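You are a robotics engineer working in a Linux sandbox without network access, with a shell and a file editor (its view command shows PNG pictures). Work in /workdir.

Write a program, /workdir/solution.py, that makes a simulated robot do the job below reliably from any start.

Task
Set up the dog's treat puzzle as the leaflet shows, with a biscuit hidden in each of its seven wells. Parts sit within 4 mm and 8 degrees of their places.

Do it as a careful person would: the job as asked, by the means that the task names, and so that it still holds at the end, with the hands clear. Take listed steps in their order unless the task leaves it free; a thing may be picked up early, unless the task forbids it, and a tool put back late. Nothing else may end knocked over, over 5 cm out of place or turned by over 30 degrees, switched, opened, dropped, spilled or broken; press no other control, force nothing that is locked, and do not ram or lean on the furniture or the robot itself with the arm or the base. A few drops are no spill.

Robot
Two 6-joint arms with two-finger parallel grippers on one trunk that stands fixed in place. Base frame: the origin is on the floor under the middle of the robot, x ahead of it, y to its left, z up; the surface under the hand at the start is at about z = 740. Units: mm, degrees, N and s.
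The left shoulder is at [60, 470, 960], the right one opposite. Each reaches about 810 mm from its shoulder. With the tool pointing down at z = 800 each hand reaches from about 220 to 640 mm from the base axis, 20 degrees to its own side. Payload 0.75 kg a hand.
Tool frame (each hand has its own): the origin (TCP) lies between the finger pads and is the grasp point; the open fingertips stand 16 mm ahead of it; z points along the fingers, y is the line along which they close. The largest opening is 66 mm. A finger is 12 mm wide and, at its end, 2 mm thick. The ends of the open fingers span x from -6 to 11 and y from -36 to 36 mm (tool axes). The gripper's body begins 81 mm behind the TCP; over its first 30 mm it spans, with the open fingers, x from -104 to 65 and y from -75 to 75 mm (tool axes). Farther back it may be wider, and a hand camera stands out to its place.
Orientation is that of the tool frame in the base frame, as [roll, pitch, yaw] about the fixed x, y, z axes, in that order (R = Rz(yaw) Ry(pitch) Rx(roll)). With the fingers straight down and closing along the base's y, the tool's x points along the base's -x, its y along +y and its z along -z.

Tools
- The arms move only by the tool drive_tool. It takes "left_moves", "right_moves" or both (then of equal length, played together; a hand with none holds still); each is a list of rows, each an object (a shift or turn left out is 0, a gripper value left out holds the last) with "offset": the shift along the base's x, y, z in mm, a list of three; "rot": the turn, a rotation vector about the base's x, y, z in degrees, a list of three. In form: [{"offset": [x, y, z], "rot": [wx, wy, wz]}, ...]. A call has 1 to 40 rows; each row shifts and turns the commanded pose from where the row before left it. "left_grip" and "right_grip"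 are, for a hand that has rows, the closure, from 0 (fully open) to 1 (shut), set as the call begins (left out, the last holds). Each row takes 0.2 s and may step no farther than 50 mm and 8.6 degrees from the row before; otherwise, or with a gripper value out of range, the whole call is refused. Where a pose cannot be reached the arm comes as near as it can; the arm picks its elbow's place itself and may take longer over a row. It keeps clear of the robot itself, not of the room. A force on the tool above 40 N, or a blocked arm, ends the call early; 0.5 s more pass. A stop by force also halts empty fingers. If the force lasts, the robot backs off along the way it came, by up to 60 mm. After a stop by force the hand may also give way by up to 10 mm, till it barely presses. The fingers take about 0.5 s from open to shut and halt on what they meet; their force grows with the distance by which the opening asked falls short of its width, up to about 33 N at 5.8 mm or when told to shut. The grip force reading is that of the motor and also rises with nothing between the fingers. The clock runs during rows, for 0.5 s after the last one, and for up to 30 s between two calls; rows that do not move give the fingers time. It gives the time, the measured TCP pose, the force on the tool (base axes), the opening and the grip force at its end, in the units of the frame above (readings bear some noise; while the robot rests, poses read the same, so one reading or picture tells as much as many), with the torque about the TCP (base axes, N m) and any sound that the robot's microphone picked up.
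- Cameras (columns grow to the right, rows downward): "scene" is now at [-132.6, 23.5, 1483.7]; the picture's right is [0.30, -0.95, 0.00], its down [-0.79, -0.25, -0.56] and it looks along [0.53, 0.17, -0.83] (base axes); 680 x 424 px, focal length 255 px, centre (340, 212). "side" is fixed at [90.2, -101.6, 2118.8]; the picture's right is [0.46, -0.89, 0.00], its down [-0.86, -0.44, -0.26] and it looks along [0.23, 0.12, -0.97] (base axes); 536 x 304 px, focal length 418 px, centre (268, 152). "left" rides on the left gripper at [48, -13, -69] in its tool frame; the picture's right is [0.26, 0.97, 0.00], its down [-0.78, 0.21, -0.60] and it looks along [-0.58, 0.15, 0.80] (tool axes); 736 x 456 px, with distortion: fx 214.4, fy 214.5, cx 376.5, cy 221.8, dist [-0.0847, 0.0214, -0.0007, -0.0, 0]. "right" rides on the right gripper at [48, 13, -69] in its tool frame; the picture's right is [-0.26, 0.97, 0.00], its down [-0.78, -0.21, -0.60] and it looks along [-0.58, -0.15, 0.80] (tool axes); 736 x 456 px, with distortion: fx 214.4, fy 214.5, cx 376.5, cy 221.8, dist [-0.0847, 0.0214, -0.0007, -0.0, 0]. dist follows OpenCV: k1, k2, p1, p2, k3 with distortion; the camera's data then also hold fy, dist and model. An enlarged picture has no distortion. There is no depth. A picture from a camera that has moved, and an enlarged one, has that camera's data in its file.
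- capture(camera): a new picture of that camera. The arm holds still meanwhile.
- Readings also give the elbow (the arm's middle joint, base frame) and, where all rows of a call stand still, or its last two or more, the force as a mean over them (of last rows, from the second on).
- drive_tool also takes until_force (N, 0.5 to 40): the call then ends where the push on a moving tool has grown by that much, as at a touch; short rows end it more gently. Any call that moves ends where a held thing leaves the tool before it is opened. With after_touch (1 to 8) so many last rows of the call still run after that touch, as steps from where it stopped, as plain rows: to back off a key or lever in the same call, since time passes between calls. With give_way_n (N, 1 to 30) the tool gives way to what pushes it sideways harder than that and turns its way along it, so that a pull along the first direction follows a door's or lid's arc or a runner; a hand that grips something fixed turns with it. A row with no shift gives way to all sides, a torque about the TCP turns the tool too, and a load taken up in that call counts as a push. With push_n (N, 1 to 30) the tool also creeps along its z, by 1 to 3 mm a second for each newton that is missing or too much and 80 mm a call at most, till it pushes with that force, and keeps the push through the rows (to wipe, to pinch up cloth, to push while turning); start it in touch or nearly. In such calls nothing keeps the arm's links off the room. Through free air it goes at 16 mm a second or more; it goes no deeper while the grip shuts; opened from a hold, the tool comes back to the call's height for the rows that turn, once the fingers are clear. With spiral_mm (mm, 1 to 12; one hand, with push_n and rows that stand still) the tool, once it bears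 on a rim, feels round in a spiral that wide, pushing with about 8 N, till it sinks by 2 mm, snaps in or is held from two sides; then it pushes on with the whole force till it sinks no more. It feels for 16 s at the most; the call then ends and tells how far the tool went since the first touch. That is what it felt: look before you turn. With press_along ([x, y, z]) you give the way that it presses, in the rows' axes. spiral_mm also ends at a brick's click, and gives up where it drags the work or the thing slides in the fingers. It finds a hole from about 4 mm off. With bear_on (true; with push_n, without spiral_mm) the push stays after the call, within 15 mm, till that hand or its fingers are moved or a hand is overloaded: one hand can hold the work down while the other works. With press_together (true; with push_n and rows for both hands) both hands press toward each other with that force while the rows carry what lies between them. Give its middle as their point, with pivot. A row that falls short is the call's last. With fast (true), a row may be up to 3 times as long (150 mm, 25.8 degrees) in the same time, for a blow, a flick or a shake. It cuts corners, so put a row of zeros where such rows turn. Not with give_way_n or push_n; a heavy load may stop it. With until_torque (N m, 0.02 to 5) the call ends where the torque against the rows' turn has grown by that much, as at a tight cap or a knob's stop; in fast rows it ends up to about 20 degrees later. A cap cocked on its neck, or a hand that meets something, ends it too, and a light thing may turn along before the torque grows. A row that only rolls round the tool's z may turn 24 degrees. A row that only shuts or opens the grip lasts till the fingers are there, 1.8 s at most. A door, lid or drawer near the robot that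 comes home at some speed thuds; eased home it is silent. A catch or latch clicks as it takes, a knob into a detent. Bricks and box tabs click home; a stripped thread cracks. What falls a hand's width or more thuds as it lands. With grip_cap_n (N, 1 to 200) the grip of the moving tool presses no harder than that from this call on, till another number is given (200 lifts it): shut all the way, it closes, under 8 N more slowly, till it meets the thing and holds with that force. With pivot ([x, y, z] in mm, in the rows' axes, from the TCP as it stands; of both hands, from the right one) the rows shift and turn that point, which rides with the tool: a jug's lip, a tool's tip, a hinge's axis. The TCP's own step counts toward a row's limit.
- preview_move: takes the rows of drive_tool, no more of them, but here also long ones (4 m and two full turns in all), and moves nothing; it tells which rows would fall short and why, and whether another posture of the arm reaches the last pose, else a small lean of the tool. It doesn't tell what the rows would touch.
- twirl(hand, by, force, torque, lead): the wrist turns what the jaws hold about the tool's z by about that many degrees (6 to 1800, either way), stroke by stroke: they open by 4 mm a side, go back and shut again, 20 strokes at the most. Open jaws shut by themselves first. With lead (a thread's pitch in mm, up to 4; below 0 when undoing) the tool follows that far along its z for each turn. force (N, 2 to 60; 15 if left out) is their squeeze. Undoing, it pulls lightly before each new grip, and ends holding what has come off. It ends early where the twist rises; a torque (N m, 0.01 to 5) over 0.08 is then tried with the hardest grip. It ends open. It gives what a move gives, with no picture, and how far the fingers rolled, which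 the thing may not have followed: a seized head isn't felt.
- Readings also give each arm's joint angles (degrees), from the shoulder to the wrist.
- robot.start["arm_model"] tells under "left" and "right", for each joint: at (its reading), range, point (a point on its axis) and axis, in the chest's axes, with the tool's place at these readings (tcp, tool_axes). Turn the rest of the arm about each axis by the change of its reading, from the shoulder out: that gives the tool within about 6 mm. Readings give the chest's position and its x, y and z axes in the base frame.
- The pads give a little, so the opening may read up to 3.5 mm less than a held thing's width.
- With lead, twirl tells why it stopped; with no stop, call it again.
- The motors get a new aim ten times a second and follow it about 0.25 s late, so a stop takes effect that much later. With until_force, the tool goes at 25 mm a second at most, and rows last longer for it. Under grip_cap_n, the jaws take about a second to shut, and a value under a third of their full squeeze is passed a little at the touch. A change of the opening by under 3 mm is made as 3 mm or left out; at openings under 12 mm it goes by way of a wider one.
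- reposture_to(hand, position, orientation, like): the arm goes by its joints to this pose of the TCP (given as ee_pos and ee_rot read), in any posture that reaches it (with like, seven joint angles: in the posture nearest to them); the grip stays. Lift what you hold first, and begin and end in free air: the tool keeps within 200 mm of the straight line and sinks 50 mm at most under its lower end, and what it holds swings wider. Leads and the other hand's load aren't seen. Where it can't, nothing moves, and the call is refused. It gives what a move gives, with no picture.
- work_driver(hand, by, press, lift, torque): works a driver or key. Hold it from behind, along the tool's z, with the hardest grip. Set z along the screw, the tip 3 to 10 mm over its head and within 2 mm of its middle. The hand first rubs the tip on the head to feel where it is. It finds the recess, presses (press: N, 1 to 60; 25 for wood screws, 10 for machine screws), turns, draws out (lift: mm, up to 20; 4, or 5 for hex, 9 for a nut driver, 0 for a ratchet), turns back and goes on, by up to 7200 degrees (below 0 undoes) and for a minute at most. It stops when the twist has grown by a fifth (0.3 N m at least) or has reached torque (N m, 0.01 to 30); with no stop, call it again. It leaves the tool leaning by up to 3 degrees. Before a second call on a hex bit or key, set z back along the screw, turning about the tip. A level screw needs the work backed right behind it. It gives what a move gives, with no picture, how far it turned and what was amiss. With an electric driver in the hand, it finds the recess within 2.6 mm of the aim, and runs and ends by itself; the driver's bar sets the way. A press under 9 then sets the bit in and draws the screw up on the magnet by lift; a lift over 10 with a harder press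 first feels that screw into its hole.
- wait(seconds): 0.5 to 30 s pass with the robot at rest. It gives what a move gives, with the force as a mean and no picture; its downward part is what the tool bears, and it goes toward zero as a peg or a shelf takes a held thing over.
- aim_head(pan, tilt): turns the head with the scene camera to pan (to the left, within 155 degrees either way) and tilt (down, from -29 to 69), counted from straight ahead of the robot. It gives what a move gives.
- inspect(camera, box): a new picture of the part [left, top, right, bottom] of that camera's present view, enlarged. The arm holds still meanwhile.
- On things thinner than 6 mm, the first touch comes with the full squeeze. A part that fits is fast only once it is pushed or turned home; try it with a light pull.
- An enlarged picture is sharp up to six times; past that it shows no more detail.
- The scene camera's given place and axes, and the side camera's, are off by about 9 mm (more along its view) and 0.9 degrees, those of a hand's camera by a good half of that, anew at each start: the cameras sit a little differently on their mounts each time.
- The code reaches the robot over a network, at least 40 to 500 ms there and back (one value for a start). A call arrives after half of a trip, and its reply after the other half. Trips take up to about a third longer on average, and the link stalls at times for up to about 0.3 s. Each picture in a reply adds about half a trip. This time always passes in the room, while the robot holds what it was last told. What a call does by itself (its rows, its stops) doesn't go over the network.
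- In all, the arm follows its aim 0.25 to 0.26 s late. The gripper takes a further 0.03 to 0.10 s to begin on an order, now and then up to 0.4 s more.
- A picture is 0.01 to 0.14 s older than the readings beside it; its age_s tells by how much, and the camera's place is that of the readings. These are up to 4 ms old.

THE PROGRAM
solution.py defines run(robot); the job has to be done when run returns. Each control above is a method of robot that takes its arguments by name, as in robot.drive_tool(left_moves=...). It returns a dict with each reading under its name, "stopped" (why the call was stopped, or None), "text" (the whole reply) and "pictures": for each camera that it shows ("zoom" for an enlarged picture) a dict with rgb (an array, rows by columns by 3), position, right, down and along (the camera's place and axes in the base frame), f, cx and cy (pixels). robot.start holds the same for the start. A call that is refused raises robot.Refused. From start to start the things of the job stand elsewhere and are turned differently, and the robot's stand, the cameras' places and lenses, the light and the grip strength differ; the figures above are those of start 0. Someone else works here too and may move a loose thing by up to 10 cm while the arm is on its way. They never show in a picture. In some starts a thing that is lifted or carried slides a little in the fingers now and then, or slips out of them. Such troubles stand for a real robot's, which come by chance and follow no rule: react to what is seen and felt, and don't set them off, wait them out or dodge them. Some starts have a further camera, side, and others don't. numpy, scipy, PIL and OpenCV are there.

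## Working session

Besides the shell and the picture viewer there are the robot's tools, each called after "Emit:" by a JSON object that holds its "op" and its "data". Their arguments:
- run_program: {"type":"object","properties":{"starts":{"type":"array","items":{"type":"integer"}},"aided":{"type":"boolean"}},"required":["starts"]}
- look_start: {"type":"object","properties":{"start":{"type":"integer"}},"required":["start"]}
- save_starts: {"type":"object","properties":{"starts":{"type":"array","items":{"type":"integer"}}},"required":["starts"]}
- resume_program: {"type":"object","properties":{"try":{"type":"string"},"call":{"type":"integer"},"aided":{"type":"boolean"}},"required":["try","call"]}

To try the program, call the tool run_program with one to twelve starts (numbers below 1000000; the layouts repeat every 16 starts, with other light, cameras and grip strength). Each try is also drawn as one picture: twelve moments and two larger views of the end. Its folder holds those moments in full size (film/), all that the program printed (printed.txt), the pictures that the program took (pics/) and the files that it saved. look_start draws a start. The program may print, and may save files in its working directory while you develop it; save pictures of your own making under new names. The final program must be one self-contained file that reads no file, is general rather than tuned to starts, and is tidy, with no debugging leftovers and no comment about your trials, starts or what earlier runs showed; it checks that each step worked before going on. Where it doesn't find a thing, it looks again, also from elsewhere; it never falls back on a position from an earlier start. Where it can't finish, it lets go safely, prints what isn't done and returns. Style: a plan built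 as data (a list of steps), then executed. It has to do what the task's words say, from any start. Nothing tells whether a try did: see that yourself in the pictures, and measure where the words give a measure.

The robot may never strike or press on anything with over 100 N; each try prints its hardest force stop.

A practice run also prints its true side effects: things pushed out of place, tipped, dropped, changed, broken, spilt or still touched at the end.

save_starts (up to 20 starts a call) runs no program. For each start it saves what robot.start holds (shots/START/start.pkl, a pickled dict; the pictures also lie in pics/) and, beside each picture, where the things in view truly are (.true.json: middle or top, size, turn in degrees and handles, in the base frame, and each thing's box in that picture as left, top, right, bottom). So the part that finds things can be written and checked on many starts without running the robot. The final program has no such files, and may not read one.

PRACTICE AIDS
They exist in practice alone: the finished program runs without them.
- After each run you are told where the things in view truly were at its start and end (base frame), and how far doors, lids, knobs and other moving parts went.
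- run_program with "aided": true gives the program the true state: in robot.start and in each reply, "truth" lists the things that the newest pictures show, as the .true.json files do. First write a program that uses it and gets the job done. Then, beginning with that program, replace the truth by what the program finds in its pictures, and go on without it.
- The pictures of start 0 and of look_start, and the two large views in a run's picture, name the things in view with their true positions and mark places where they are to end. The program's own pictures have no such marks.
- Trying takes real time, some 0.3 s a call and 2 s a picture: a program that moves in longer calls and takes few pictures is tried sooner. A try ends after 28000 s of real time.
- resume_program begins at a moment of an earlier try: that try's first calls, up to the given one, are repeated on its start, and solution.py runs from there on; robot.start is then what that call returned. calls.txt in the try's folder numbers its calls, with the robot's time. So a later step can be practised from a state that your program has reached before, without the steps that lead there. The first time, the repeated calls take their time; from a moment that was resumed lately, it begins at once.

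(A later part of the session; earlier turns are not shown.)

```bash
cd /workdir && cat src/30_vision.py
```

```text
# ---------------------------------------------------------------- fitting shapes to pictures


def project(lens, points):
    """Pixels of points given in the camera's axes."""
    depth = np.maximum(points[..., 2], 1e-3)
    x, y = points[..., 0] / depth, points[..., 1] / depth
    if lens.get("dist") is not None:
        k1, k2, p1, p2, k3 = lens["dist"]
        r2 = np.minimum(x * x + y * y, 9.0)
        gain = 1 + r2 * (k1 + r2 * (k2 + r2 * k3))
        x, y = (x * gain + 2 * p1 * x * y + p2 * (r2 + 2 * x * x),
                y * gain + 2 * p2 * x * y + p1 * (r2 + 2 * y * y))
    pixels = np.stack([lens["f"] * x + lens["cx"], lens.get("fy", lens["f"]) * y + lens["cy"]], -1)
    return np.clip(pixels - 0.5, -1e4, 1e4)


def sample(image, pixels):
    pixels = pixels.astype(np.float32)
    return cv2.remap(image, pixels[..., 0], pixels[..., 1], cv2.INTER_LINEAR,
                     borderMode=cv2.BORDER_REPLICATE)


class View:
    """A picture with its lens, the pose given for its camera and what is known to block it."""

    def __init__(self, name, picture, cast=(0, 0)):
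        self.name, self.lens = name, picture
        self.rgb = picture["rgb"]
        self.size = np.array(self.rgb.shape[1::-1])
        axes = np.array([picture["right"], picture["down"], picture["along"]]).T
        self.given = pose(picture["position"], Rotation.from_matrix(axes).as_matrix())
        r, g, b = np.log(np.float32(self.rgb) + 12).transpose(2, 0, 1)
        self.grey = cv2.GaussianBlur(np.float32(self.rgb).mean(2), (0, 0), 0.8)
        self.light = (self.grey + 12) / (cv2.GaussianBlur(self.grey, (0, 0), 7) + 12)
        self.tint = cv2.GaussianBlur(np.dstack([r - g, g - b]), (0, 0), 0.9) - np.float32(cast)
        self.blocked = np.zeros(self.light.shape, bool)

    @cached_property
    def labels(self):
        return np.argmin([np.square(self.tint - np.float32(tint)).sum(2) for tint in TINTS.values()], 0)

    def coloured(self, names):
        return np.isin(self.labels, [list(TINTS).index(name) for name in names])

    def pixels(self, T, points):
        """Pixels of a thing's points; T is its pose in the camera's axes."""
        return project(self.lens, apply(T, points))

    def inside(self, pixels, margin=3):
        return ((pixels > margin) & (pixels < self.size - 1 - margin)).all(-1)

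    def silhouette(self, T, solids, grow=0):
        mask = np.zeros(self.light.shape, np.uint8)
        for solid in solids:
            points = apply(T, solid)
            points = points[points[:, 2] > 4]
            if len(points) < 3:
                continue
            corners = points[cv2.convexHull(np.float32(points[:, :2] / points[:, 2:]), returnPoints=False)[:, 0]]
            steps = np.linspace(0, 1, 6, endpoint=False)[:, None]
            rim = corners[:, None] + steps * (np.roll(corners, -1, 0) - corners)[:, None]
            polygon = np.round(project(self.lens, rim.reshape(-1, 3))).astype(np.int32)
            cv2.fillPoly(mask, [polygon], 1)
        return grown(mask, grow)


def grown(mask, pixels):
    """The mask grown by so many pixels, or shrunk if they are below 0."""
    size = 2 * abs(int(round(pixels))) + 1
    change = cv2.dilate if pixels > 0 else cv2.erode
    return change(mask.astype(np.uint8), cv2.getStructuringElement(cv2.MORPH_ELLIPSE, (size, size))) > 0


@dataclass
class Fit:
    pose: np.ndarray    # of the thing, in the camera's axes
    cov: np.ndarray
    match: float        # share of the edges in sight that were found
    count: int          # edge points in sight


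class Tracker:
    """Fits a shape's edges to a view. Each edge names a cue: a picture that is higher on its inner side."""

    BINS = 12

    def __init__(self, view, shape, cues, blocked=None):
        self.view, self.shape = view, shape
        self.cues = [np.float32(c) for c in cues]
        self.blocked = view.blocked if blocked is None else view.blocked | blocked

    def edges(self, T):
        """The edge points in sight, with their pixels and outward normals."""
        edges = self.shape.edges(inv(T)[:3, 3])
        pixels, normals = self.normals(T, edges)
        keep = self.view.inside(pixels) & (apply(T, edges[:, :3])[:, 2] > 10)
        keep[keep] = ~self.blocked[pixels[keep, 1].astype(int), pixels[keep, 0].astype(int)]
        return edges[keep], pixels[keep], normals[keep]

    def normals(self, T, edges):
        pixels = self.view.pixels(T, edges[:, :3])
        along = unit(self.view.pixels(T, edges[:, :3] + 0.2 * edges[:, 3:6]) - pixels)
        return pixels, np.c_[-along[:, 1], along[:, 0]]

    def steps(self, edges, pixels, normals, window):
        """For each edge point: how far along its normal the likeliest step lies, and how clear it is."""
        s = np.arange(-2.5 * window - 1, 2.5 * window + 1.01, 0.5)
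        drop = np.zeros((len(edges), len(s) - 2), np.float32)
        along = np.c_[normals[:, 1], -normals[:, 0]]
        for k, cue in enumerate(self.cues):
            mine = edges[:, 6] == k
            for side in (-1.5, 0, 1.5) if mine.any() else ():
                line = sample(cue, (pixels + side * along)[mine, None] + normals[mine, None] * s[:, None])
                drop[mine] += (line[:, :-2] - line[:, 2:]) / 3
        drop = np.where(edges[:, 6:] == CREASE, np.abs(drop), drop)
        s, mid = s[2:-2], drop[:, 1:-1]
        peak = (mid >= drop[:, :-2]) & (mid > drop[:, 2:]) & (mid > 0.012)
        merit = np.where(peak, np.sqrt(np.clip(mid, 0, 0.15)) * np.exp(-0.5 * (s / window) ** 2), 0)
        rows, j = np.arange(len(edges)), merit.argmax(1)
        a, b, c = drop[rows, j], drop[rows, j + 1], drop[rows, j + 2]
        offsets = s[j] + np.clip(0.25 * (a - c) / np.minimum(a - 2 * b + c, -1e-9), -0.5, 0.5)
        return offsets, np.where(merit.max(1) > 0, np.clip(b / 0.05, 0, 1), 0)

    def refine(self, T, guess, cov, windows=(3, 2, 1.5, 1, 1)):
        """Robust Gauss-Newton from T, with a prior of that covariance round the guess."""
        prior = np.linalg.inv(cov)
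        nudges = np.diag([1e-4] * 3 + [1e-2] * 3)
        for window in windows:
            edges, pixels, normals = self.edges(T)
            if len(edges) < 12:
                return Fit(T, cov, 0.0, 0)
            offsets, clear = self.steps(edges, pixels, normals, window)
            J = np.array([((self.view.pixels(T @ motion(d), edges[:, :3]) - pixels) * normals).sum(1) / d.sum()
                          for d in nudges]).T
            away, x = motion_of(inv(guess) @ T), np.zeros(6)
            for scale in (1.0, 0.6, 0.4, 0.4):
                w = clear / (1 + ((offsets - J @ x) / (scale * window)) ** 2) / (1.5 * window) ** 2
                information = (J.T * w) @ J + prior
                x = np.linalg.solve(information, (J.T * w) @ offsets - prior @ away)
            T = T @ motion(x)
        found = clear * np.exp(-0.5 * ((offsets - J @ x) / (0.9 * window)) ** 2)
        return Fit(T, np.linalg.inv(information), float(found.mean()), len(edges))

    def fields(self, box, shrink):
        """Thin edges of each cue within the box, sorted by direction."""
        fields = []
        for number, cue in enumerate(self.cues):
            cue = cv2.resize(cue[box], None, fx=1 / shrink, fy=1 / shrink, interpolation=cv2.INTER_AREA)
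            gx, gy = (-cv2.Sobel(cue, cv2.CV_32F, *order) / 8 for order in ((1, 0), (0, 1)))
            size = np.hypot(gx, gy) + 1e-9
            grid, step = np.dstack(np.mgrid[:cue.shape[0], :cue.shape[1]][::-1]), np.dstack([gx, gy]) / size[..., None]
            ridge = (size >= sample(size, grid + step)) & (size > sample(size, grid - step))
            strength = ridge * np.clip((size - 0.008) / 0.04, 0, 1)
            turn = np.arctan2(gy, gx) / (2 * np.pi) * self.BINS
            period = self.BINS / 2 if number == CREASE else self.BINS
            fields += [np.float32(strength * np.clip(1.5 - abs(wrap(turn - k, period)), 0, 1)) for k in range(self.BINS)]
        return fields

    def search(self, guess, cov, tries=1500, keep=4):
        """A coarse search over the prior, narrowing round the best poses; they are then refined."""
        rng = np.random.default_rng(0)
        edges, pixels, normals = self.edges(guess)
        if len(edges) < 12:
            return Fit(guess, cov, 0.0, 0)
        edges = edges[rng.permutation(len(edges))[:220]]
        pixels, normals = self.normals(guess, edges)
        root = np.linalg.cholesky(cov)

        def cast(z):
            x = z @ root.T
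            R = guess[:3, :3] @ Rotation.from_rotvec(x[:, :3]).as_matrix()
            return project(self.view.lens, edges[:, :3] @ R.transpose(0, 2, 1) + apply(guess, x[:, 3:])[:, None])

        z = rng.normal(size=(tries, 6))
        reach = np.median(np.linalg.norm(cast(z[:100]) - pixels, axis=2))
        low = np.clip(pixels.min(0) - 3 * reach - 8, 0, None).astype(int)
        high = np.minimum(pixels.max(0) + 3 * reach + 8, self.view.size).astype(int)
        shrink = 2 if reach > 8 else 1
        fields = self.fields(np.s_[low[1]:high[1], low[0]:high[0]], shrink)
        layer = (edges[:, 6] * self.BINS + np.round(
            np.arctan2(normals[:, 1], normals[:, 0]) / (2 * np.pi) * self.BINS) % self.BINS).astype(int)
        for level, width in enumerate((0.5, 0.35, 0.25, 0.17, 0.11, 0.07)):
            if level % 2 == 0:
                blur = max(0.6 * width * reach / shrink, 1.0)
                near = np.array([np.minimum(cv2.GaussianBlur(f, (0, 0), blur) * 2.5 * blur, 1) for f in fields])
                near[:, [0, -1]] = near[:, :, [0, -1]] = 0
            at = np.clip(((cast(z) + 0.5 - low) / shrink).astype(int), 0, np.array(near.shape[:0:-1]) - 1)
            merit = near[layer, at[..., 1], at[..., 0]].mean(1) - 0.003 * (z * z).sum(1)
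            ranked = z[np.argsort(-merit)]
            best = distinct(ranked[:400], 1.6 * width + 0.3, 30 - 4 * level)
            z = np.r_[best, best[rng.integers(len(best), size=tries)] + 0.8 * width * rng.normal(size=(tries, 6))]
        fits = [self.refine(guess @ motion(root @ b), guess, cov) for b in best[:keep]]
        return max(fits, key=lambda fit: fit.match)


def distinct(ranked, apart, count):
    """The first few rows that lie apart from all those before them."""
    kept = []
    while len(ranked) and len(kept) < count:
        kept.append(ranked[0])
        ranked = ranked[np.linalg.norm(ranked - ranked[0], axis=1) > apart]
    return np.array(kept)
```

```bash
cd /workdir && cat src/50_scene.py
```

```text
# ---------------------------------------------------------------- what lies where

AREA = np.array([[150.0, -820.0], [1000.0, 820.0]])
MAT_HEIGHT = 7.0
STOCK = {"biscuit": 7, "blue": 1, "red": 1, "yellow": 1, "bone": 1, "green": 2, "orange": 2}


def grid(low, high, cell):
    return np.mgrid[low[0]:high[0]:cell, low[1]:high[1]:cell].transpose(1, 2, 0)


def cells(points, cell):
    """Indices of the points in a map of the area."""
    index = np.clip(points[..., :2] - AREA[0] + cell / 2, 0, AREA[1] - AREA[0] - 1) // cell
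    return index[..., 0].astype(int), index[..., 1].astype(int)


def footprint(points, cell):
    mask = np.zeros(((AREA[1] - AREA[0]) // cell).astype(int), np.uint8)
    return cv2.fillConvexPoly(mask, cv2.convexHull(np.int32(cells(points, cell)[::-1]).T.copy()), 1) > 0


def at_height(places, z):
    return np.concatenate([places, np.broadcast_to(z, places.shape[:-1])[..., None]], -1)


def peaks(score, apart, least, count):
    """Indices of the highest local maxima."""
    found = np.argwhere((score >= cv2.dilate(score, np.ones((apart, apart)))) & (score > least))
    return distinct(found[np.argsort(-score[tuple(found.T)])], apart / 2, count).astype(int)


def mean_over(image, rows, columns=None):
    return cv2.blur(np.float32(image), (int(columns or rows) | 1, int(rows) | 1))


@dataclass(eq=False)
class Part:
    kind: str
    pose: np.ndarray
    score: float = 1.0      # how well it fitted when last seen
    seat: np.ndarray = None     # its pose on the board, once it sits there

    @property
    def shape(self):
        return KINDS[self.kind].shape

    @property
    def centre(self):
        return apply(self.pose, UP * self.shape.middle)

    @property
    def bottom(self):
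        return apply(self.pose, self.shape.solids[0])[:, 2].min()


class Sheltered:
    """A part's shape without the edges that the board hides."""

    def __init__(self, shape, on_board):
        self.shape, self.on_board = shape, on_board

    def edges(self, eye):
        rows = self.shape.edges(eye)
        if (np.abs(self.on_board[:2, 3]) > np.add(Board.HALF, 80)).any():
            return rows
        return rows[Board.shows(apply(self.on_board, rows[:, :3]) + UP * 0.7, apply(self.on_board, eye))]


class Scene:
    """The board, the parts, the mats and the leaflet, as the cameras have shown them."""

    def __init__(self, rig):
        self.rig = rig
        self.parts = []
        self.casts = {}
        self.leaflet = np.zeros((0, 3))
        self.mats = np.zeros(grid(*AREA, 2).shape[:2], bool)
        self.front = AREA[0, 0]     # of the table

    @property
    def loose(self):
        return [part for part in self.parts if part.seat is None]

    @property
    def placed(self):
        return [part for part in self.parts if part.seat is not None]

    def without(self, part):
        return [other for other in self.parts if other is not part]

    def follow_board(self):
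        for part in self.placed:
            part.pose = self.rig.board @ part.seat

    def view(self, name, picture, gap=None):
        view = View(name, picture, self.casts.get(name, (0, 0)))
        if gap is not None:
            view.blocked = view.silhouette(inv(self.rig.mount(name)), Fingers(gap).solids, picture["f"] / 80)
        return view

    def onto(self, view, points, *images):
        """Whether the points are in sight, and what the images show there."""
        pixels = view.pixels(inv(self.rig.camera(view)), points)
        in_sight = view.inside(pixels, 0) & (sample(np.float32(view.blocked), pixels) < 0.5)
        return [in_sight] + [sample(np.float32(image), pixels) for image in images]

    def hidden_by(self, view, parts, grow=2):
        to_camera, mask = inv(self.rig.camera(view)), np.zeros_like(view.blocked)
        for part in parts:
            if view.inside(view.pixels(to_camera, part.centre), -150):
                mask |= view.silhouette(to_camera @ part.pose, part.shape.solids)
        return grown(mask, grow)

    def sight_fingers(self, view, gap):
        def seen():
            return inv(self.rig.mount(view.name))

        guess, cov = self.rig.expect(seen)
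        fit = Tracker(view, Fingers(gap), Fingers.cues(view)).search(guess, 1.5 * cov + spread(0.1, 0.3))
        if fit.match > 0.7:
            self.rig.learn(seen, fit.pose, fit.cov + spread(0.2, 0.2))
        return fit.match > 0.7

    def sight_board(self, view, doubts=((0.3, 0.1), (8, 3))):
        """The board's pose as the view has it, or None. It may have shifted and turned by each doubt in turn."""
        def seen():
            return inv(self.rig.camera(view)) @ self.rig.board

        self.follow_board()
        tracker = Tracker(view, Board(), Board.cues(view), self.hidden_by(view, self.parts))
        for doubt in doubts:
            self.rig.loosen_board(*doubt)
            guess, cov = self.rig.expect(seen)
            noise = spread(0.05, 0.5)
            if view.name in SHOULDERS:
                noise = spread(0.2, 0.7, inv(guess) @ inv(self.rig.mount(view.name)))
            fit = tracker.search(guess, 1.5 * cov + 3 * noise, 3000)
            if fit.match > 0.5 and fit.count > 120:
                self.rig.learn(seen, fit.pose, fit.cov + noise)
                self.follow_board()
                if view.name not in self.casts:
                    deck = view.silhouette(fit.pose, [box(125, 83, 26, Board.DECK)]) & ~tracker.blocked
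                    self.casts[view.name] = np.median(view.tint[deck], 0)
                return self.rig.camera(view) @ fit.pose
        return None

    def spot_board(self, view):
        """Likely places of the board, as x, y and yaw: cool grey oblongs on the table."""
        found = []
        for yaw in range(-180, 0, 10):
            frame = pose((*AREA.mean(0), TABLE), rot_z(yaw))
            points = apply(frame, at_height(grid((-850, -850), (850, 850), 5), Board.DECK))
            in_sight, tint, grey = self.onto(view, points, view.tint, view.grey)
            in_sight &= ((points[..., :2] > AREA[0]) & (points[..., :2] < AREA[1])).all(2)
            tint = tint - np.median(tint[in_sight], 0) + TINTS["wood"]
            like = in_sight & (np.hypot(tint[..., 0], tint[..., 1]) < 0.16) & (grey > 0.4 * np.median(grey[in_sight]))
            score = 1.6 * mean_over(like, 50, 34) - mean_over(like, 66, 52)
            found += [(score[i, j], *points[i, j, :2], yaw) for i, j in peaks(score, 40, 0.5, 3)]
        return distinct(np.array(sorted(found, reverse=True)).reshape(-1, 4)[:, 1:], 150, 3)

    def sight_table(self, view):
        """Notes the front edge of the table, the mats and the leaflet."""
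        points = at_height(grid(*AREA, 2), TABLE + 3)
        in_sight, wood, mat, grey, light = self.onto(
            view, points, view.coloured(["wood", "biscuit"]), view.coloured(["mat"]), view.coloured(["grey"]), view.grey)
        usual = np.median(light[in_sight & (wood > 0.5)])
        bare = (in_sight & (wood > 0.5) & (light > 0.55 * usual))[:, np.abs(points[0, :, 1]) < 450]
        self.front = points[np.argmax(bare.mean(1) > 0.6), 0, 0]

        def patches(mask, least):
            contours = cv2.findContours(np.uint8(grown(grown(mask & in_sight, -2), 2)), cv2.RETR_EXTERNAL, cv2.CHAIN_APPROX_SIMPLE)[0]
            return [np.float32(c[:, 0, ::-1] * 2 + AREA[0]) for c in contours if cv2.contourArea(c) * 4 > least]

        self.mats = np.zeros_like(self.mats)
        for patch in patches((mat > 0.5) & (light > 0.4 * usual), 20000):
            self.mats |= footprint(cv2.boxPoints(cv2.minAreaRect(patch)), 2)
        behind = apply(inv(self.rig.board), points)[..., 1] > Board.HALF[1] + 50
        for patch in sorted(patches(behind & (grey > 0.5) & (light > usual), 20000), key=cv2.contourArea)[-1:]:
            corners = cv2.approxPolyDP(cv2.convexHull(patch), 14, True)[:, 0]
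            foot = at_height(np.array(max(zip(corners, np.roll(corners, -1, 0)), key=lambda ends: ends[0][1] - ends[1][1])), TABLE)
            along = unit(foot[1] - foot[0])
            foot, back = foot + np.outer((-15, 15), along), np.cross(UP, along)
            self.leaflet = np.vstack([foot, foot + 130 * back + 280 * UP, foot + 200 * back + 280 * UP, foot + 200 * back])

    def floor(self, shape, places):
        """About the height at which a part would stand at these places."""
        local = apply(inv(self.rig.board), at_height(places.reshape(-1, 2), TABLE))
        height = MAT_HEIGHT * mean_over(self.mats, 11)[cells(places.reshape(-1, 2), 2)]
        on_board = (np.abs(local[:, :2]) < Board.HALF).all(1)
        under = local[on_board, None] + circle(0, 0, 0, 0.7 * shape.half_width, count=8)[:, :3]
        height[on_board] = Board.height(under[..., 0], under[..., 1]).max(1)
        return TABLE + height.reshape(places.shape[:-1])

    def tracker(self, view, kind, guess, others):
        eye = self.rig.camera(view)[:3, 3]
        distance = norm(Part(kind, guess).centre - eye)
        in_front = [other for other in others if norm(other.centre - eye) < distance - 5]
        shape = Sheltered(KINDS[kind].shape, inv(self.rig.board) @ guess)
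        return Tracker(view, shape, KINDS[kind].cues(view), self.hidden_by(view, in_front))

    def rate(self, tracker, kind, fit):
        """The part where the fit has it, scored by its edges, its colour and how it stands out all round."""
        view, colour = tracker.view, tracker.cues[COLOUR]
        part = Part(kind, self.rig.camera(view) @ fit.pose, 0.0)
        inside = view.silhouette(fit.pose, part.shape.clear, -1) & ~tracker.blocked
        edges, pixels, normals = tracker.edges(fit.pose)
        beside = (pixels + normals * (2 + 0.05 * np.sqrt(inside.sum())))[None, edges[:, 6] == COLOUR]
        if inside.any() and beside.size:
            fill = view.coloured(KINDS[kind].tints)[inside].mean()
            stands_out = np.clip((np.median(colour[inside]) - sample(colour, beside)) / 0.15, 0, 1).mean()
            part.score = fit.match * np.sqrt(stands_out) * min(fill / 0.6, 1) * min(fit.count / 30, 1)
        return part

    def track(self, view, kind, guess, cov, others=()):
        """The part as it is seen near a guessed pose."""
        tracker = self.tracker(view, kind, guess, others)
        return self.rate(tracker, kind, tracker.search(inv(self.rig.camera(view)) @ guess, cov, 800))

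    def examine(self, view, kind, place, others=()):
        """The part standing about there, turned any way, flat or on an edge."""
        shape, to_camera = KINDS[kind].shape, inv(self.rig.camera(view))
        tracker = self.tracker(view, kind, pose(place), others)
        tip = min(200 / shape.radius, 15)
        turn, doubt = 12 if shape.period else 0.01, 2.5 if view.name in SHOULDERS else 1.0
        fits = [tracker.search(to_camera @ pose(place, rot_z(yaw)), spread((tip, tip, turn), (5, 5, 2)), 800, 3)
                for yaw in ((0, 30, 60) if shape.period else (0,))]
        best = inv(to_camera) @ max(fits, key=lambda fit: fit.match).pose
        found = []
        for quarter in (0, 90) if shape.period else (0,):
            start = to_camera @ best @ pose(rotation=rot_z(quarter))
            flat = to_camera @ pose((*best[:2, 3], place[2]), rot_z(yaw_of(best) + quarter))
            for lean, rise, bonus in ((tip, 3.0, 0.0), (0.3, doubt, 0.04)):
                fit = tracker.refine(start, flat, spread((lean, lean, turn), (8, 8, rise)), (3, 2, 1.5, 1, 0.8, 0.8))
                found.append((fit.match + bonus, fit))
        return self.rate(tracker, kind, max(found, key=lambda pair: pair[0])[1])

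    def find(self, view, low=AREA[0], high=AREA[1]):
        """The loose parts that the view shows within these bounds."""
        places = at_height(grid(low, high, 10), TABLE)
        places = places[self.onto(view, places)[0]][:, :2]
        if not len(places):
            return []
        places = grid(places.min(0) - 50, places.max(0) + 50, 2)
        found, placed = [], self.placed
        to_camera = inv(self.rig.camera(view))
        taken = self.hidden_by(view, placed) | view.silhouette(to_camera, [self.leaflet])
        board = view.silhouette(to_camera @ self.rig.board, [box(*Board.HALF, 0, Board.LIP)], 2)
        for name, kind in KINDS.items():
            size, floor = kind.shape.half_width, self.floor(kind.shape, places)
            in_sight, fill, colour = self.onto(view, at_height(places, floor + kind.shape.middle),
                                               view.coloured(kind.tints) & ~taken, kind.cues(view)[COLOUR])
            inner, outer = (mean_over(colour * in_sight, k * size) / (mean_over(in_sight, k * size) + 1e-3) for k in (0.7, 2))
            score = mean_over(fill * in_sight, 0.7 * size) * np.tanh((inner - outer) / 0.3)
            score *= ((places > low) & (places < high)).all(2)
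            for i, j in peaks(np.float32(score), int(1.6 * size), 0.15, STOCK[name] + 4):
                found.append(self.examine(view, name, np.r_[places[i, j], floor[i, j]], placed))
                if kind.pale and self.onto(view, found[-1].centre[None, None], board)[1] > 0.5:
                    found[-1].score *= 0.6
        return [part for part in found if part.score > 0.45]

    def add(self, found):
        """Takes in sightings, the best first, unless their place is taken or all of their kind are known."""
        for part in sorted(found, key=lambda part: -part.score):
            if sum(other.kind == part.kind for other in self.parts) < STOCK[part.kind] and not any(
                    norm((other.centre - part.centre)[:2]) < 0.7 * (other.shape.half_width + part.shape.half_width)
                    for other in self.loose):
                self.parts.append(part)

    def update(self, found, wanted):
        """Takes in sightings from nearby. Tells whether the wanted part was among them."""
        stale = self.loose
        for reach in (25, 130):
            for part in sorted(found, key=lambda part: -part.score):
                like = [old for old in stale if old.kind == part.kind and norm(old.centre - part.centre) < reach]
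                if like and (reach == 25 or wanted in like):
                    old = min(like, key=lambda old: norm(old.centre - part.centre)) if reach == 25 else wanted
                    if old is wanted or part.score > 0.6:
                        old.pose, old.score = part.pose, part.score
                    stale.remove(old)
                    found = [other for other in found if norm(other.centre - part.centre) > 15]
        self.add([part for part in found if part.score > 0.6])
        return wanted not in stale
```

```bash
cd /workdir && cat src/70_job.py
```

```text
# ---------------------------------------------------------------- the job


@dataclass
class Step:
    action: str     # the name of the Job's method that does it
    kind: str
    place: tuple    # on the board

    def __str__(self):
        return f"{self.action} {self.kind} to {self.place}"

    @property
    def seat(self):
        return pose((*self.place, Board.WELL_FLOOR if self.kind == "biscuit" else Board.DECK))

    def met_by(self, part):
        if part.kind != self.kind or part.seat is None:
            return False
        if part.shape is COVER:
            return self.action == "put" or part.seat[0, 3] < self.place[0] + 1.2
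        return norm(part.seat[:2, 3] - self.place) < 10


def leaflet_plan():
    """Biscuits into all wells, the covers along the track, the bone behind them, the cups over the far wells."""
    steps = [Step("put", "biscuit", well) for well in sorted(Board.TRACK_WELLS + Board.RING_WELLS)]
    for colour, x in (("blue", -81.0), ("red", -27.8), ("yellow", 25.2)):
        steps += [Step("put", colour, Board.ENTRY), Step("slide", colour, (x, Board.TRACK_Y))]
    steps.append(Step("put", "bone", Board.ENTRY))
    return steps + [Step("put", colour, well) for colour, well in zip(("green", "orange", "orange", "green"), Board.RING_WELLS)]


# For each shape: the height of its seat's rim, and what share of its play a mm or a degree takes in the board's axes.
SOCKETS = {BISCUIT: (Board.DECK, (0.5, 0.5, 0.2, 0.1, 0.1, 0.03)),
           CUP: (Board.RING, (0.6, 0.6, 0.2, 0.1, 0.1, 0.03)),
           COVER: (Board.WALL, (0.5, 0.9, 0.2, 0.15, 0.15, 0.5)),
           BONE: (Board.WALL, (0.55, 0.9, 0.2, 0.15, 0.15, 0.5))}


def in_track(x):
    return pose(np.stack(np.broadcast_arrays(x, Board.TRACK_Y, Board.DECK), -1))


@dataclass
class Load:
    """A part in a hand."""

    arm: Arm
    part: Part
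    grip: Grip
    held: np.ndarray    # the part's pose in the tool's axes
    origin: tuple       # the tool's pose when it took the part, and how high the part's bottom was

    @property
    def gripped(self):
        return -5.5 < self.arm.gap - self.grip.width < 6

    @property
    def carried(self):
        self.part.pose = self.arm.tool @ self.held
        return self.part


class Job:
    PARKS = {side: pose((260, 520 * sign, 1020), tool_axes(0, 0)) for side, sign in (("left", 1), ("right", -1))}

    def __init__(self, robot, plan):
        self.robot, self.plan, self.rig = robot, plan, Rig(robot.start)
        self.scene = Scene(self.rig)
        self.arms = {side: Arm(robot, self.rig, side) for side in SHOULDERS}
        self.out = None     # the arm that is not parked
        self.uncalibrated = list(self.arms.values())
        self.load = None

    @property
    def undone(self):
        return [step for step in self.plan if not any(step.met_by(part) for part in self.scene.parts)]

    # -- looking from the head

    def wide_view(self, pan=0, tilt=50):
        self.park()
        self.robot.aim_head(pan=pan, tilt=tilt)
        return self.scene.view("scene", self.robot.capture(camera="scene")["pictures"]["scene"])

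    def zoom(self, wide, low, high):
        """An enlarged view of that part of the table, within the head's wide view."""
        corners = wide.pixels(inv(self.rig.camera(wide)), slab(low[0], high[0], low[1], high[1], TABLE + 20))
        half = np.minimum((np.ptp(corners, axis=0) / wide.size).max(), 1) * wide.size / 2
        middle = np.clip((corners.min(0) + corners.max(0)) / 2, half, wide.size - half)
        reply = self.robot.inspect(camera="scene", box=np.r_[middle - half, middle + half].astype(int).tolist())
        return self.scene.view("scene", reply["pictures"]["zoom"])

    def find_board(self):
        """Gives an enlarged view of it."""
        known = [self.rig.x[Rig.BOARD].copy()] if "scene" in self.scene.casts else []
        for direction in ((0, 50), (25, 55), (-25, 55), (0, 38)):
            wide = self.wide_view(*direction)
            for place in known + list(self.scene.spot_board(wide)):
                view = self.zoom(wide, place[:2] - 190, place[:2] + 190)
                self.rig.suppose_board(*place)
                if self.scene.sight_board(view) is not None:
                    return view
        raise GivingUp("the board was not found")

    def survey(self, columns=3, rows=1, pan=0):
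        """Finds the loose parts anew, tile by tile."""
        wide = self.wide_view(pan)
        self.scene.sight_table(wide)
        xs, ys = np.linspace(self.scene.front, self.scene.front + 520, rows + 1), np.linspace(-690, 690, columns + 1)
        found = []
        for low, high in zip(itertools.product(xs[:-1], ys[:-1]), itertools.product(xs[1:], ys[1:])):
            found += self.scene.find(self.zoom(wide, low, high), np.subtract(low, 30), np.add(high, 30))
        self.scene.parts = self.scene.placed
        self.scene.add(found)

    def review(self):
        """Looks whether what shows of the puzzle still sits in its place; what does not is loose again."""
        view = self.find_board()
        for part in [part for part in self.scene.placed if part.shape is not BISCUIT]:
            seen = self.scene.track(view, part.kind, part.pose, spread((0.5, 0.5, 2), (2, 2, 0.5)), self.scene.without(part))
            if seen.score < 0.25 or norm(seen.centre - part.centre) > 4:
                part.seat = None

    # -- looking from a hand

    def look(self, arm):
        view = self.scene.view(arm.side, self.robot.capture(camera=arm.side)["pictures"][arm.side], arm.gap)
        view.given = arm.read @ self.rig.mounts[arm.side]
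        return view

    def board_in(self, view):
        board = self.scene.sight_board(view)
        if board is None:
            raise Setback("the board is not where it was")
        return board

    def calibrate(self, arm):
        """Learns the errors of an arm's readings from views of the board."""
        to_board = self.rig.board[:2, 3] - SHOULDERS[arm.side][:2]
        radial, sightings = np.arctan2(to_board[1], to_board[0]) / DEG, 0
        for turn, tilt, reach in ((0, 0, 550), (50, 0, 565), (-50, 0, 565), (0, 28, 640)):
            place = SHOULDERS[arm.side][:2] + unit(to_board) * min(reach, norm(to_board) - 30)
            self.travel(arm, pose((*place, TABLE + 125), tool_axes(radial + turn, tilt)), FULL_GAP)
            view = self.look(arm)
            self.scene.sight_fingers(view, arm.gap)
            sightings += self.scene.sight_board(view) is not None
        if sightings < 2:
            raise Setback("the board is not where it was")

    def refind(self, arm, part):
        """Looks for the part where it was and then farther round; its neighbours are noted anew too."""
        view, centre = self.look(arm), part.centre[:2]
        for reach in (60, 150):
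            if self.scene.update(self.scene.find(view, centre - reach, centre + reach), part):
                return view
        self.scene.parts.remove(part)
        raise Setback(f"a {part.kind} part is not where it was")

    def sight_load(self, view, doubt):
        """Notes how the part sits in the hand."""
        load = self.load
        if not load.gripped:
            raise Setback("the part has left the hand")
        for shift in (doubt, 6.0):
            cov = spread(np.multiply(shift, (2, 2, 2 if load.part.shape.period else 0.005)), shift, pose(inv(load.held)[:3, 3]))
            seen = self.scene.track(view, load.part.kind, load.carried.pose, cov)
            if seen.score > 0.45:
                load.held = inv(load.arm.tool) @ seen.pose
                return True
        return False

    def sight_seat(self, view, board, part, seat, along=1.5):
        """Notes where the part is; it counts as placed if it shows no better anywhere else than flat in this seat."""
        others, turn = self.scene.without(part), 2 if part.shape.period else 0.01
        flat = self.scene.track(view, part.kind, board @ seat, spread((0.3, 0.3, turn), (along, 1.0, 0.4)), others)
        free = self.scene.track(view, part.kind, board @ seat, spread((5, 5, turn), (along + 2, 3, 3)), others)
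        best = flat if flat.score > free.score - 0.12 else free
        if best.score < 0.4:
            part.seat = None
            raise Setback(f"a {part.kind} part is not in its place")
        found = inv(board) @ best.pose
        seated = (np.abs(found - seat)[:3, 3] < (2.5 * along, 3.5, 2.5)).all() and lean_of(found) < 5
        part.pose, part.seat = best.pose, pose((*found[:2, 3], seat[2, 3]), rot_z(yaw_of(found))) if seated else None

    def sight_if_seated(self, view, part):
        """A part that was taken for loose may sit in a seat of its kind already."""
        x, y = apply(inv(self.rig.board), part.pose[:3, 3])[:2]
        seats = [step.seat for step in self.undone if step.kind == part.kind]
        for seat in [in_track(np.clip(x, -82, 82))] if part.shape is COVER else seats:
            if norm(seat[:2, 3] - (x, y)) < 8:
                self.sight_seat(view, self.board_in(view), part, seat, 2.5 if part.shape is COVER else 1.5)

    # -- moving

    def park(self):
        if self.out is not None:
            self.travel(self.out, self.PARKS[self.out.side])
        self.out = None

    def travel(self, arm, goal, gap=None):
        if self.out is not arm:
            self.park()
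        self.out, points = arm, hand_points(round(max(arm.gap, gap or 0)))
        if self.load is None:
            arm.follow(*Planner(self.scene).way(arm.side, arm.tool, goal, points, 70), step=40, gap=gap)
        else:
            part = self.load.carried
            points = np.vstack([points, apply(self.load.held, distinct(np.vstack(part.shape.solids), 6, 99))])
            arm.follow(*Planner(self.scene, part).way(arm.side, arm.tool, goal, points, 0), step=28)

    # -- taking a part and leaving it

    def take(self, part, leg, target):
        """Grips the part. Gives the leg that it is held for, or None if that has to be planned anew."""
        arm = self.arms[leg.side]
        self.travel(arm, raised(part.pose @ leg.grip.tool(leg.azimuth), max(55 - leg.grip.height, 40)), leg.grip.wide)
        self.sight_if_seated(self.refind(arm, part), part)
        if part.seat is not None:
            return None
        leg = Planner(self.scene, part).route(part, target)
        if leg.side != arm.side or not np.isfinite(leg.cost):
            return None
        grip, hold = leg.grip, leg.grip.tool(leg.azimuth)
        over = part.shape.height - grip.height
        self.travel(arm, part.pose @ raised(hold, over + 9), grip.wide)
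        cov = spread((1, 1, 3 if part.shape.period else 0.01), (4, 4, 1.5))
        seen = self.scene.track(self.look(arm), part.kind, part.pose, cov, self.scene.without(part))
        if seen.score < 0.4:
            return None
        part.pose = seen.pose
        arm.settle(part.pose @ raised(hold, over + 6), 3)
        arm.move(part.pose @ hold)
        arm.settle(part.pose @ hold, 1.8, tries=3)
        arm.set_gap(0, grip_cap_n=grip.force)
        self.load = Load(arm, part, grip, inv(hold), (arm.tool, part.bottom))
        if not self.load.gripped:
            self.load = None
            arm.set_gap(grip.wide)
            return None
        return leg

    def let_go(self):
        load, part = self.load, self.load.carried
        self.load = None
        load.arm.set_gap(load.grip.loose)
        load.arm.lift(part.shape.height - load.grip.height + 25)

    def set_down(self, tool, floor):
        """Leaves the load with the tool about at this pose, as low as the part's bottom asks."""
        load, arm = self.load, self.load.arm

        def over(height):
            return raised(tool, floor + height - Part(load.part.kind, tool @ load.held).bottom)

        self.travel(arm, over(18))
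        self.sight_load(self.look(arm), 2.0)
        arm.move(over(5))
        arm.move(over(-0.5), free=False)
        self.let_go()

    def fit(self, seat):
        """Lowers the load into its seat, again if it lands on the rim. Tells whether it went in."""
        load, arm, shape, board = self.load, self.load.arm, self.load.part.shape, self.rig.board
        (rim, shares), dipped = SOCKETS[shape], False

        def at(height):
            return raised(board @ seat, height - seat[2, 3]) @ inv(load.held)

        self.travel(arm, arm.swung(at(rim), Board.LIP + 12 - rim))
        for attempt in range(14):
            view = self.look(arm)
            board = self.board_in(view)
            if not self.sight_load(view, 1.0 if attempt else 2.5) or not np.isfinite(strain(arm.side, at(rim))):
                return False
            now = inv(board) @ load.carried.pose
            depth = max(seat[2, 3], TABLE + Board.DECK - apply(at(0), hand_points(round(arm.gap)))[:, 2].min())
            if now[2, 3] + shape.half_width * np.sin(lean_of(now) * DEG) < rim - 2 and norm((now - seat)[:2, 3] * shares[:2]) < 2.2:
                return True
            if depth > rim - 2.5:
                return False
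            # The last stretch is made by the shoulder alone, which is the surest joint; a miss along its swing counts little.
            entering = at(rim - 1.5)
            along_swing = np.eye(6)
            along_swing[:, 2] += np.eye(6)[2] - difference(arm.swung(entering, 1) @ load.held, entering @ load.held)
            care = np.diag(shares) @ np.kron(np.eye(2), board[:3, :3].T) @ along_swing
            hover = arm.swung(entering, 9.5 if shape.period else 7)
            if dipped and (now[2, 3] > rim - 1.5 or lean_of(now) > 4):
                arm.move(arm.swung(arm.tool, rim + 5 - now[2, 3]), load.held, care)
                dipped = False
            if not dipped:
                far = arm.miss(hover, load.held, care) > 3.5
                arm.settle(hover, 1.0, load.held, care)
                if far:
                    continue
            arm.move(arm.swung(entering, depth - 0.5 - (rim - 1.5)), load.held, care, step=4, free=False)
            dipped = True
        return False

    # -- the steps

    def put(self, step):
        """Brings a part of the step's kind one leg nearer to its seat."""
        for search in ((3, 1), (5, 2), (4, 2, 15), (4, 2, -15), None):
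            parts = [part for part in self.scene.loose if part.kind == step.kind]
            if parts:
                break
            if search is None:
                raise GivingUp(f"a {step.kind} part was not found")
            self.survey(*search)
        target = self.rig.board @ raised(step.seat, 11 if step.kind == "biscuit" else 0)
        leg, part = min(((Planner(self.scene, part).route(part, target), part) for part in parts), key=lambda pair: pair[0].cost)
        if not np.isfinite(leg.cost):
            raise Setback(f"a {step.kind} part is out of reach")
        leg = self.take(part, leg, target)
        if leg is None:
            return
        arm, seat = self.load.arm, spun(step.seat, yaw_of(inv(target) @ leg.target))
        if not leg.final:
            self.set_down(leg.target @ inv(self.load.held), leg.target[2, 3])
        elif self.fit(seat):
            self.let_go()
            view = self.look(arm)
            self.sight_seat(view, self.board_in(view), part, seat)
        else:
            self.set_down(*self.load.origin)

    def slide(self, step):
        """Pushes the cover's knob along the track with the inside of one finger, looking between the strokes."""
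        part = next(part for part in self.scene.placed if part.kind == step.kind)
        gap, planner, choices = 30, Planner(self.scene, part), []
        stops = np.linspace(part.seat[0, 3], step.place[0], 9)
        for side, tilt, azimuth in itertools.product(SHOULDERS, TILTS, range(50, 131, 10)):
            hold = Grip(tilt, 15, 20, 0).tool(azimuth)
            costs = np.maximum.accumulate(planner.costs(side, self.rig.board @ in_track(stops) @ hold, gap))
            costs += (tilt / 25) ** 2 + ((azimuth - 90) / 35) ** 2 + np.r_[np.inf, np.linspace(9, 3, 7), 0]
            choices.append((costs.min() + 0.3 * (self.arms[side] is not self.out), side, hold, azimuth, stops[costs.argmin()]))
        cost, side, hold, azimuth, stop = min(choices, key=lambda choice: choice[0])
        if not np.isfinite(cost):
            raise GivingUp("the track is out of reach")
        arm, touching = self.arms[side], pose((10 - gap / 2) * rot_z(azimuth - 90)[:, 0]) @ hold
        self.travel(arm, self.rig.board @ raised(in_track(stops[0]), 24) @ hold, gap)
        board = self.board_in(self.look(arm))
        arm.settle(board @ raised(in_track(stops[0]), 17) @ hold, 2.2)
        arm.move(board @ in_track(stops[0]) @ hold)
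        x, extra = stops[0], 0.0
        while x > stop + 1 and extra < 6:
            goal = max(x - (20 if x > Board.LIP_END + 12 else 60), stop + 3 * (x > stop + 15))
            arm.move(board @ in_track(goal - extra) @ touching, free=False)
            view = self.look(arm)
            board = self.board_in(view)
            pushed = (inv(board) @ arm.tool @ inv(touching))[0, 3]
            self.sight_seat(view, board, part, spun(in_track(min(pushed, x)), yaw_of(part.seat)), 2.5)
            if part.seat is None:
                break
            x, extra = part.seat[0, 3], extra + 1.5 * (part.seat[0, 3] > x - 1)
        arm.move(board @ in_track(x) @ hold)
        arm.lift(35)

    # -- the whole

    def prepare(self):
        for side, arm in self.arms.items():
            self.scene.sight_fingers(self.scene.view(side, self.robot.start["pictures"][side]), arm.gap)
            arm.reposture(self.PARKS[side])

    def clear_hands(self):
        """Puts back what is held and takes the hand away."""
        arm = self.out
        if self.load is not None and self.load.gripped:
            self.set_down(*self.load.origin)
        self.load = None
        if arm is not None:
            arm.lift(max(TABLE + 110 - arm.tool[2, 3], 5))
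            self.park()
            arm.reposture(self.PARKS[arm.side])

    def take_stock(self):
        self.clear_hands()
        self.find_board()
        self.survey()
        while self.uncalibrated:
            self.calibrate(self.uncalibrated[0])
            self.uncalibrated.pop(0)

    def work(self, attempts_per_step=10):
        """Does the first step that is not done, again and again. After a setback everything is looked at anew."""
        attempts, in_doubt, reviewed = Counter(), True, False
        while self.undone or not reviewed or self.out is not None:
            task = str(self.undone[0]) if self.undone else "finish"
            attempts[task] += 1
            if attempts[task] > attempts_per_step:
                raise GivingUp(f"no way was found to {task}")
            try:
                if in_doubt:
                    self.take_stock()
                    in_doubt = False
                if self.undone:
                    getattr(self, self.undone[0].action)(self.undone[0])
                elif not reviewed:
                    self.review()
                    reviewed = True
                else:
                    self.park()
            except (Setback, self.robot.Refused) as setback:
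                print(f"Setback: {setback}")
                in_doubt = True


def run(robot):
    job = Job(robot, leaflet_plan())
    try:
        job.prepare()
        job.work()
    except (GivingUp, Setback, robot.Refused) as trouble:
        print(f"Stopped: {trouble}. Not done:", "; ".join(map(str, job.undone)))
        with suppress(Setback, robot.Refused):
            job.clear_hands()
```

```bash
cd /workdir && cat src/40_kinematics.py src/45_rig.py src/47_arm.py
```

```text
# ---------------------------------------------------------------- the arms

SHOULDERS = {"left": np.array([60.0, 470, 960]), "right": np.array([60.0, -470, 960])}
UPPER_ARM, UPPER_ARM_BEND, FOREARM, HAND_LENGTH = 305.9, 11.31, 300.0, 199.8
FULL_GAP = 66.0


def tool_axes(azimuth, tilt):
    """Fingers down, their tips then swung out by the tilt towards the azimuth; camera underneath."""
    return rot_z(azimuth) @ rot_y(180 - tilt)


def forward(side, q):
    q = np.transpose(q)
    R = rot_z(q[0])
    p = SHOULDERS[side] + (R @ rot_y(q[1] + UPPER_ARM_BEND))[..., 2] * UPPER_ARM
    R = R @ rot_y(q[1] + q[2])
    p = p + R[..., 2] * FOREARM
    R = R @ rot_z(q[3]) @ rot_y(q[4]) @ rot_z(q[5])
    return pose(p + R[..., 2] * HAND_LENGTH, R)


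def wrist_of(T):
    return T[..., :3, 3] - T[..., :3, 2] * HAND_LENGTH


def joints(side, T):
    """Joint angles with the elbow up; beyond reach, those of the straight arm."""
    x, y, z = (wrist_of(T) - SHOULDERS[side]).T
    waist = np.arctan2(y, x) / DEG
    elbow = np.arccos(np.clip((x * x + y * y + z * z - UPPER_ARM ** 2 - FOREARM ** 2) / (2 * UPPER_ARM * FOREARM), -1, 1))
    shoulder = np.arctan2(np.hypot(x, y), z) - np.arctan2(FOREARM * np.sin(elbow), UPPER_ARM + FOREARM * np.cos(elbow))
    M = rot_y(-(shoulder + elbow) / DEG) @ rot_z(-waist) @ T[..., :3, :3]
    return np.stack([waist, shoulder / DEG - UPPER_ARM_BEND, elbow / DEG + UPPER_ARM_BEND,
                     np.arctan2(M[..., 1, 2], M[..., 0, 2]) / DEG, np.arccos(np.clip(M[..., 2, 2], -1, 1)) / DEG,
                     np.arctan2(M[..., 2, 1], -M[..., 2, 0]) / DEG], -1)


def difference(goal, now):
    """Shift (mm) and turn (degrees) from one pose to another, in base axes."""
    turn = Rotation.from_matrix(goal[..., :3, :3] @ np.swapaxes(now[..., :3, :3], -1, -2))
    return np.concatenate([goal[..., :3, 3] - now[..., :3, 3], turn.as_rotvec(degrees=True)], -1)


def line(A, B):
    """Poses on the straight way from A to B."""
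    d = np.linspace(0, 1, 12)[:, None] * difference(B, A)
    return pose(A[:3, 3] + d[:, :3], Rotation.from_rotvec(d[:, 3:], degrees=True).as_matrix() @ A[:3, :3])


def read_pose(reply, side):
    return pose(reply[side + "_ee_pos"], Rotation.from_euler("xyz", reply[side + "_ee_rot"], degrees=True).as_matrix())


class Rig:
    """A Kalman filter for the board's place and the errors of the joints' readings and the cameras' mounts."""

    BOARD = np.s_[0:3]
    MOUNT = {"scene": np.s_[3:9], "left": np.s_[9:15], "right": np.s_[15:21]}
    JOINTS = {"left": np.s_[21:27], "right": np.s_[27:33]}

    def __init__(self, start):
        self.x = np.zeros(33)
        hand_mount, hand_joints = [0.5, 0.5, 0.5, 3, 3, 9], [0.9, 0.9, 1.3, 2, 2, 2]
        self.P = np.diag(np.r_[500, 500, 90, 0.9, 0.9, 0.9, 7, 7, 18, hand_mount, hand_mount, hand_joints, hand_joints] ** 2)
        self.mounts = {side: inv(read_pose(start, side)) @ View(side, start["pictures"][side]).given for side in SHOULDERS}

    @property
    def board(self):
        x, y, yaw = self.x[self.BOARD]
        return pose((x, y, TABLE), rot_z(yaw))

    def suppose_board(self, x, y, yaw):
        self.x[self.BOARD], self.P[self.BOARD], self.P[:, self.BOARD] = (x, y, yaw), 0, 0
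        self.loosen_board(10, 5)

    def loosen_board(self, shift, turn):
        self.P[self.BOARD, self.BOARD] += np.diag([shift, shift, turn]) ** 2

    def error(self, name):
        return motion(self.x[self.MOUNT[name]] * np.repeat([DEG, 1], 3))

    def mount(self, side):
        return self.mounts[side] @ self.error(side)

    def tool(self, side, read):
        return forward(side, joints(side, read) + self.x[self.JOINTS[side]])

    def camera(self, view):
        if view.name not in SHOULDERS:
            return view.given @ self.error(view.name)
        return self.tool(view.name, view.given @ inv(self.mounts[view.name])) @ self.mount(view.name)

    def slope(self, seen):
        """What the function gives now, a pose, and how that moves with the state."""
        x, T = self.x, seen()
        columns = []
        for step in np.eye(len(x)) * 0.01:
            self.x = x + step
            columns.append(motion_of(inv(T) @ seen()) / 0.01)
        self.x = x
        return T, np.array(columns).T

    def expect(self, seen):
        T, H = self.slope(seen)
        return T, H @ self.P @ H.T

    def learn(self, seen, measured, noise):
        x = self.x
        for _ in range(3):
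            T, H = self.slope(seen)
            gain = self.P @ H.T @ np.linalg.inv(H @ self.P @ H.T + noise)
            self.x = x + gain @ (motion_of(inv(T) @ measured) + H @ (self.x - x))
        self.P = self.P - gain @ H @ self.P
        self.P = (self.P + self.P.T) / 2



class Setback(Exception):
    """Things are not as expected, so they have to be looked at anew."""


class GivingUp(Exception):
    """The job cannot be finished."""


class Arm:
    """One arm. Its joints stay behind their aim by their sag and their friction, so the aim leads by as much."""

    SCATTER = np.array([0.04, 0.15, 0.25, 0.2, 0.25, 0.15])     # degrees by which a joint misses a short move
    CARE = np.diag([1, 1, 0.5, 0.2, 0.2, 0.2])                  # how much a mm or a degree of a miss counts
    ENDS = pose(Fingers.END)

    def __init__(self, robot, rig, side):
        self.robot, self.rig, self.side = robot, rig, side
        self.note(robot.start)
        self.aim = self.q
        self.way = np.zeros(6)          # the way each joint last turned
        self.trim = np.zeros((2, 6))    # learnt extra lead, for either way

    def note(self, reply):
        self.read, self.gap = read_pose(reply, self.side), reply[self.side + "_finger_gap"]

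    @property
    def q(self):
        return joints(self.side, self.read)

    @property
    def tool(self):
        return self.rig.tool(self.side, self.read)

    def reading(self, T):
        """What the joints read when the tool truly is there."""
        return joints(self.side, T) - self.rig.x[Rig.JOINTS[self.side]]

    def swung(self, T, rise):
        """Where the shoulder alone takes the tool from T when it lifts it by so much."""
        lever = norm((T[:3, 3] - SHOULDERS[self.side])[:2])
        return forward(self.side, joints(self.side, T) - [0, rise / lever / DEG, 0, 0, 0, 0])

    def lead(self, q, way):
        lever = norm((wrist_of(forward(self.side, q)) - SHOULDERS[self.side])[:2])
        sag = np.array([0, -1.8 * lever / 550, -0.2, 0, 0, 0])
        friction = np.array([0.17, 0.22 + lever / 500, 0.36, 0.13, 0.22, 0.15])
        return sag + friction * way + np.where(way > 0, *self.trim)

    def reposture(self, T):
        """Goes to a pose in free air in such a way that the aim is known afterwards."""
        angles = Rotation.from_matrix(T[:3, :3]).as_euler("xyz", degrees=True)
        like = np.insert(joints(self.side, T), 2, 0)
        self.note(self.robot.reposture_to(hand=self.side, position=T[:3, 3].tolist(), orientation=angles.tolist(), like=like.tolist()))
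        self.aim, self.way, self.trim = joints(self.side, T), np.zeros(6), np.zeros((2, 6))

    def send(self, aims, gap=None, **options):
        """Takes the aim through these joint angles."""
        dense = [self.aim]
        for aim in aims:
            d = difference(forward(self.side, aim), forward(self.side, dense[-1]))
            dense += list(np.linspace(dense[-1], aim, int(max(norm(d[:3]) / 45, norm(d[3:]) / 8)) + 2)[1:])
        poses = forward(self.side, np.array(dense))
        rows = [{"offset": d[:3].tolist(), "rot": d[3:].tolist()} for d in difference(poses[1:], poses[:-1])]
        if gap is not None:
            options[self.side + "_grip"] = float(np.clip(1 - gap / FULL_GAP, 0, 1))
        for first in range(0, len(rows), 40):
            reply = self.robot.drive_tool(**{self.side + "_moves": rows[first:first + 40]}, **options)
            self.note(reply)
            if reply["stopped"]:
                self.aim = self.q + self.lead(self.q, self.way)
                raise Setback(reply["stopped"])
        self.aim = dense[-1]

    def drive(self, stretches, step, free=True, **options):
        """Takes the joints' readings along each stretch in turn. A free arm learns from where it ends."""
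        at, aims, turned_at_all = self.q, [self.aim], np.zeros(6, bool)
        for stretch in stretches:
            poses = forward(self.side, stretch)
            d = difference(poses[1:], poses[:-1])
            effort = np.r_[0, np.cumsum(np.maximum(np.linalg.norm(d[:, :3], axis=1) / step, np.linalg.norm(d[:, 3:], axis=1) / 5))]
            eased = (1 - np.cos(np.linspace(0, np.pi, int(1.3 * effort[-1]) + 2)[1:])) / 2 * effort[-1]
            for k, q in enumerate(np.array([np.interp(eased, effort, angles) for angles in stretch.T]).T):
                turning = np.abs(q - at) > 0.02
                self.way = np.where(turning, np.sign(q - at), self.way)
                for goal in (at, q) if k == 0 else (q,):
                    aims.append(np.where(turning, goal + self.lead(goal, self.way), aims[-1]))
                at, turned_at_all = np.where(turning, q, at), turned_at_all | turning
        self.send(aims[1:] + 3 * aims[-1:], **options)
        if free:
            short = np.clip(at - self.q, -0.8, 0.8) * turned_at_all
            self.trim += (0.6 * short - 0.3 * np.clip(short, -self.SCATTER, self.SCATTER)) * np.where([self.way > 0, self.way < 0], 1, 0.5)

    def follow(self, *stretches, step=30.0, **options):
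        self.drive([self.reading(poses) for poses in stretches], step, **options)

    def lift(self, height):
        self.follow(line(self.tool, raised(self.tool, height)), step=12)

    def move(self, goal, at=ENDS, care=CARE, step=8.0, free=True):
        """A short straight move. Joints that would add more error at the given frame than they take away stay still."""
        path = self.reading(line(self.tool, goal))
        change = path[-1] - path[0]
        J = care @ difference(forward(self.side, path[-1] + 0.01 * np.eye(6)) @ at, forward(self.side, path[-1]) @ at).T / 0.01
        choices = []
        for used in np.array(list(itertools.product((0, 1), repeat=6)))[1:]:
            A = J * used
            x = np.linalg.solve(A.T @ A + 0.01 * np.eye(6), A.T @ J @ change + 0.01 * used * change)
            choices.append((norm(J @ (x - change)) ** 2 + norm(A * self.SCATTER) ** 2, x, used))
        _, x, used = min(choices, key=lambda choice: choice[0])
        self.drive([path[0] + used * (path - path[0] + np.linspace(0, x - change, len(path)))], step, free)

    def miss(self, goal, at=ENDS, care=CARE):
        return norm(care @ difference(goal @ at, self.tool @ at))

    def settle(self, goal, within, at=ENDS, care=CARE, tries=4):
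        """Moves, again if need be, till the given frame is within so many mm of where the goal has it."""
        for _ in range(tries):
            if self.miss(goal, at, care) < within:
                break
            self.move(goal, at, care)

    def set_gap(self, gap, **options):
        self.send([self.aim] * 3, gap, **options)
```

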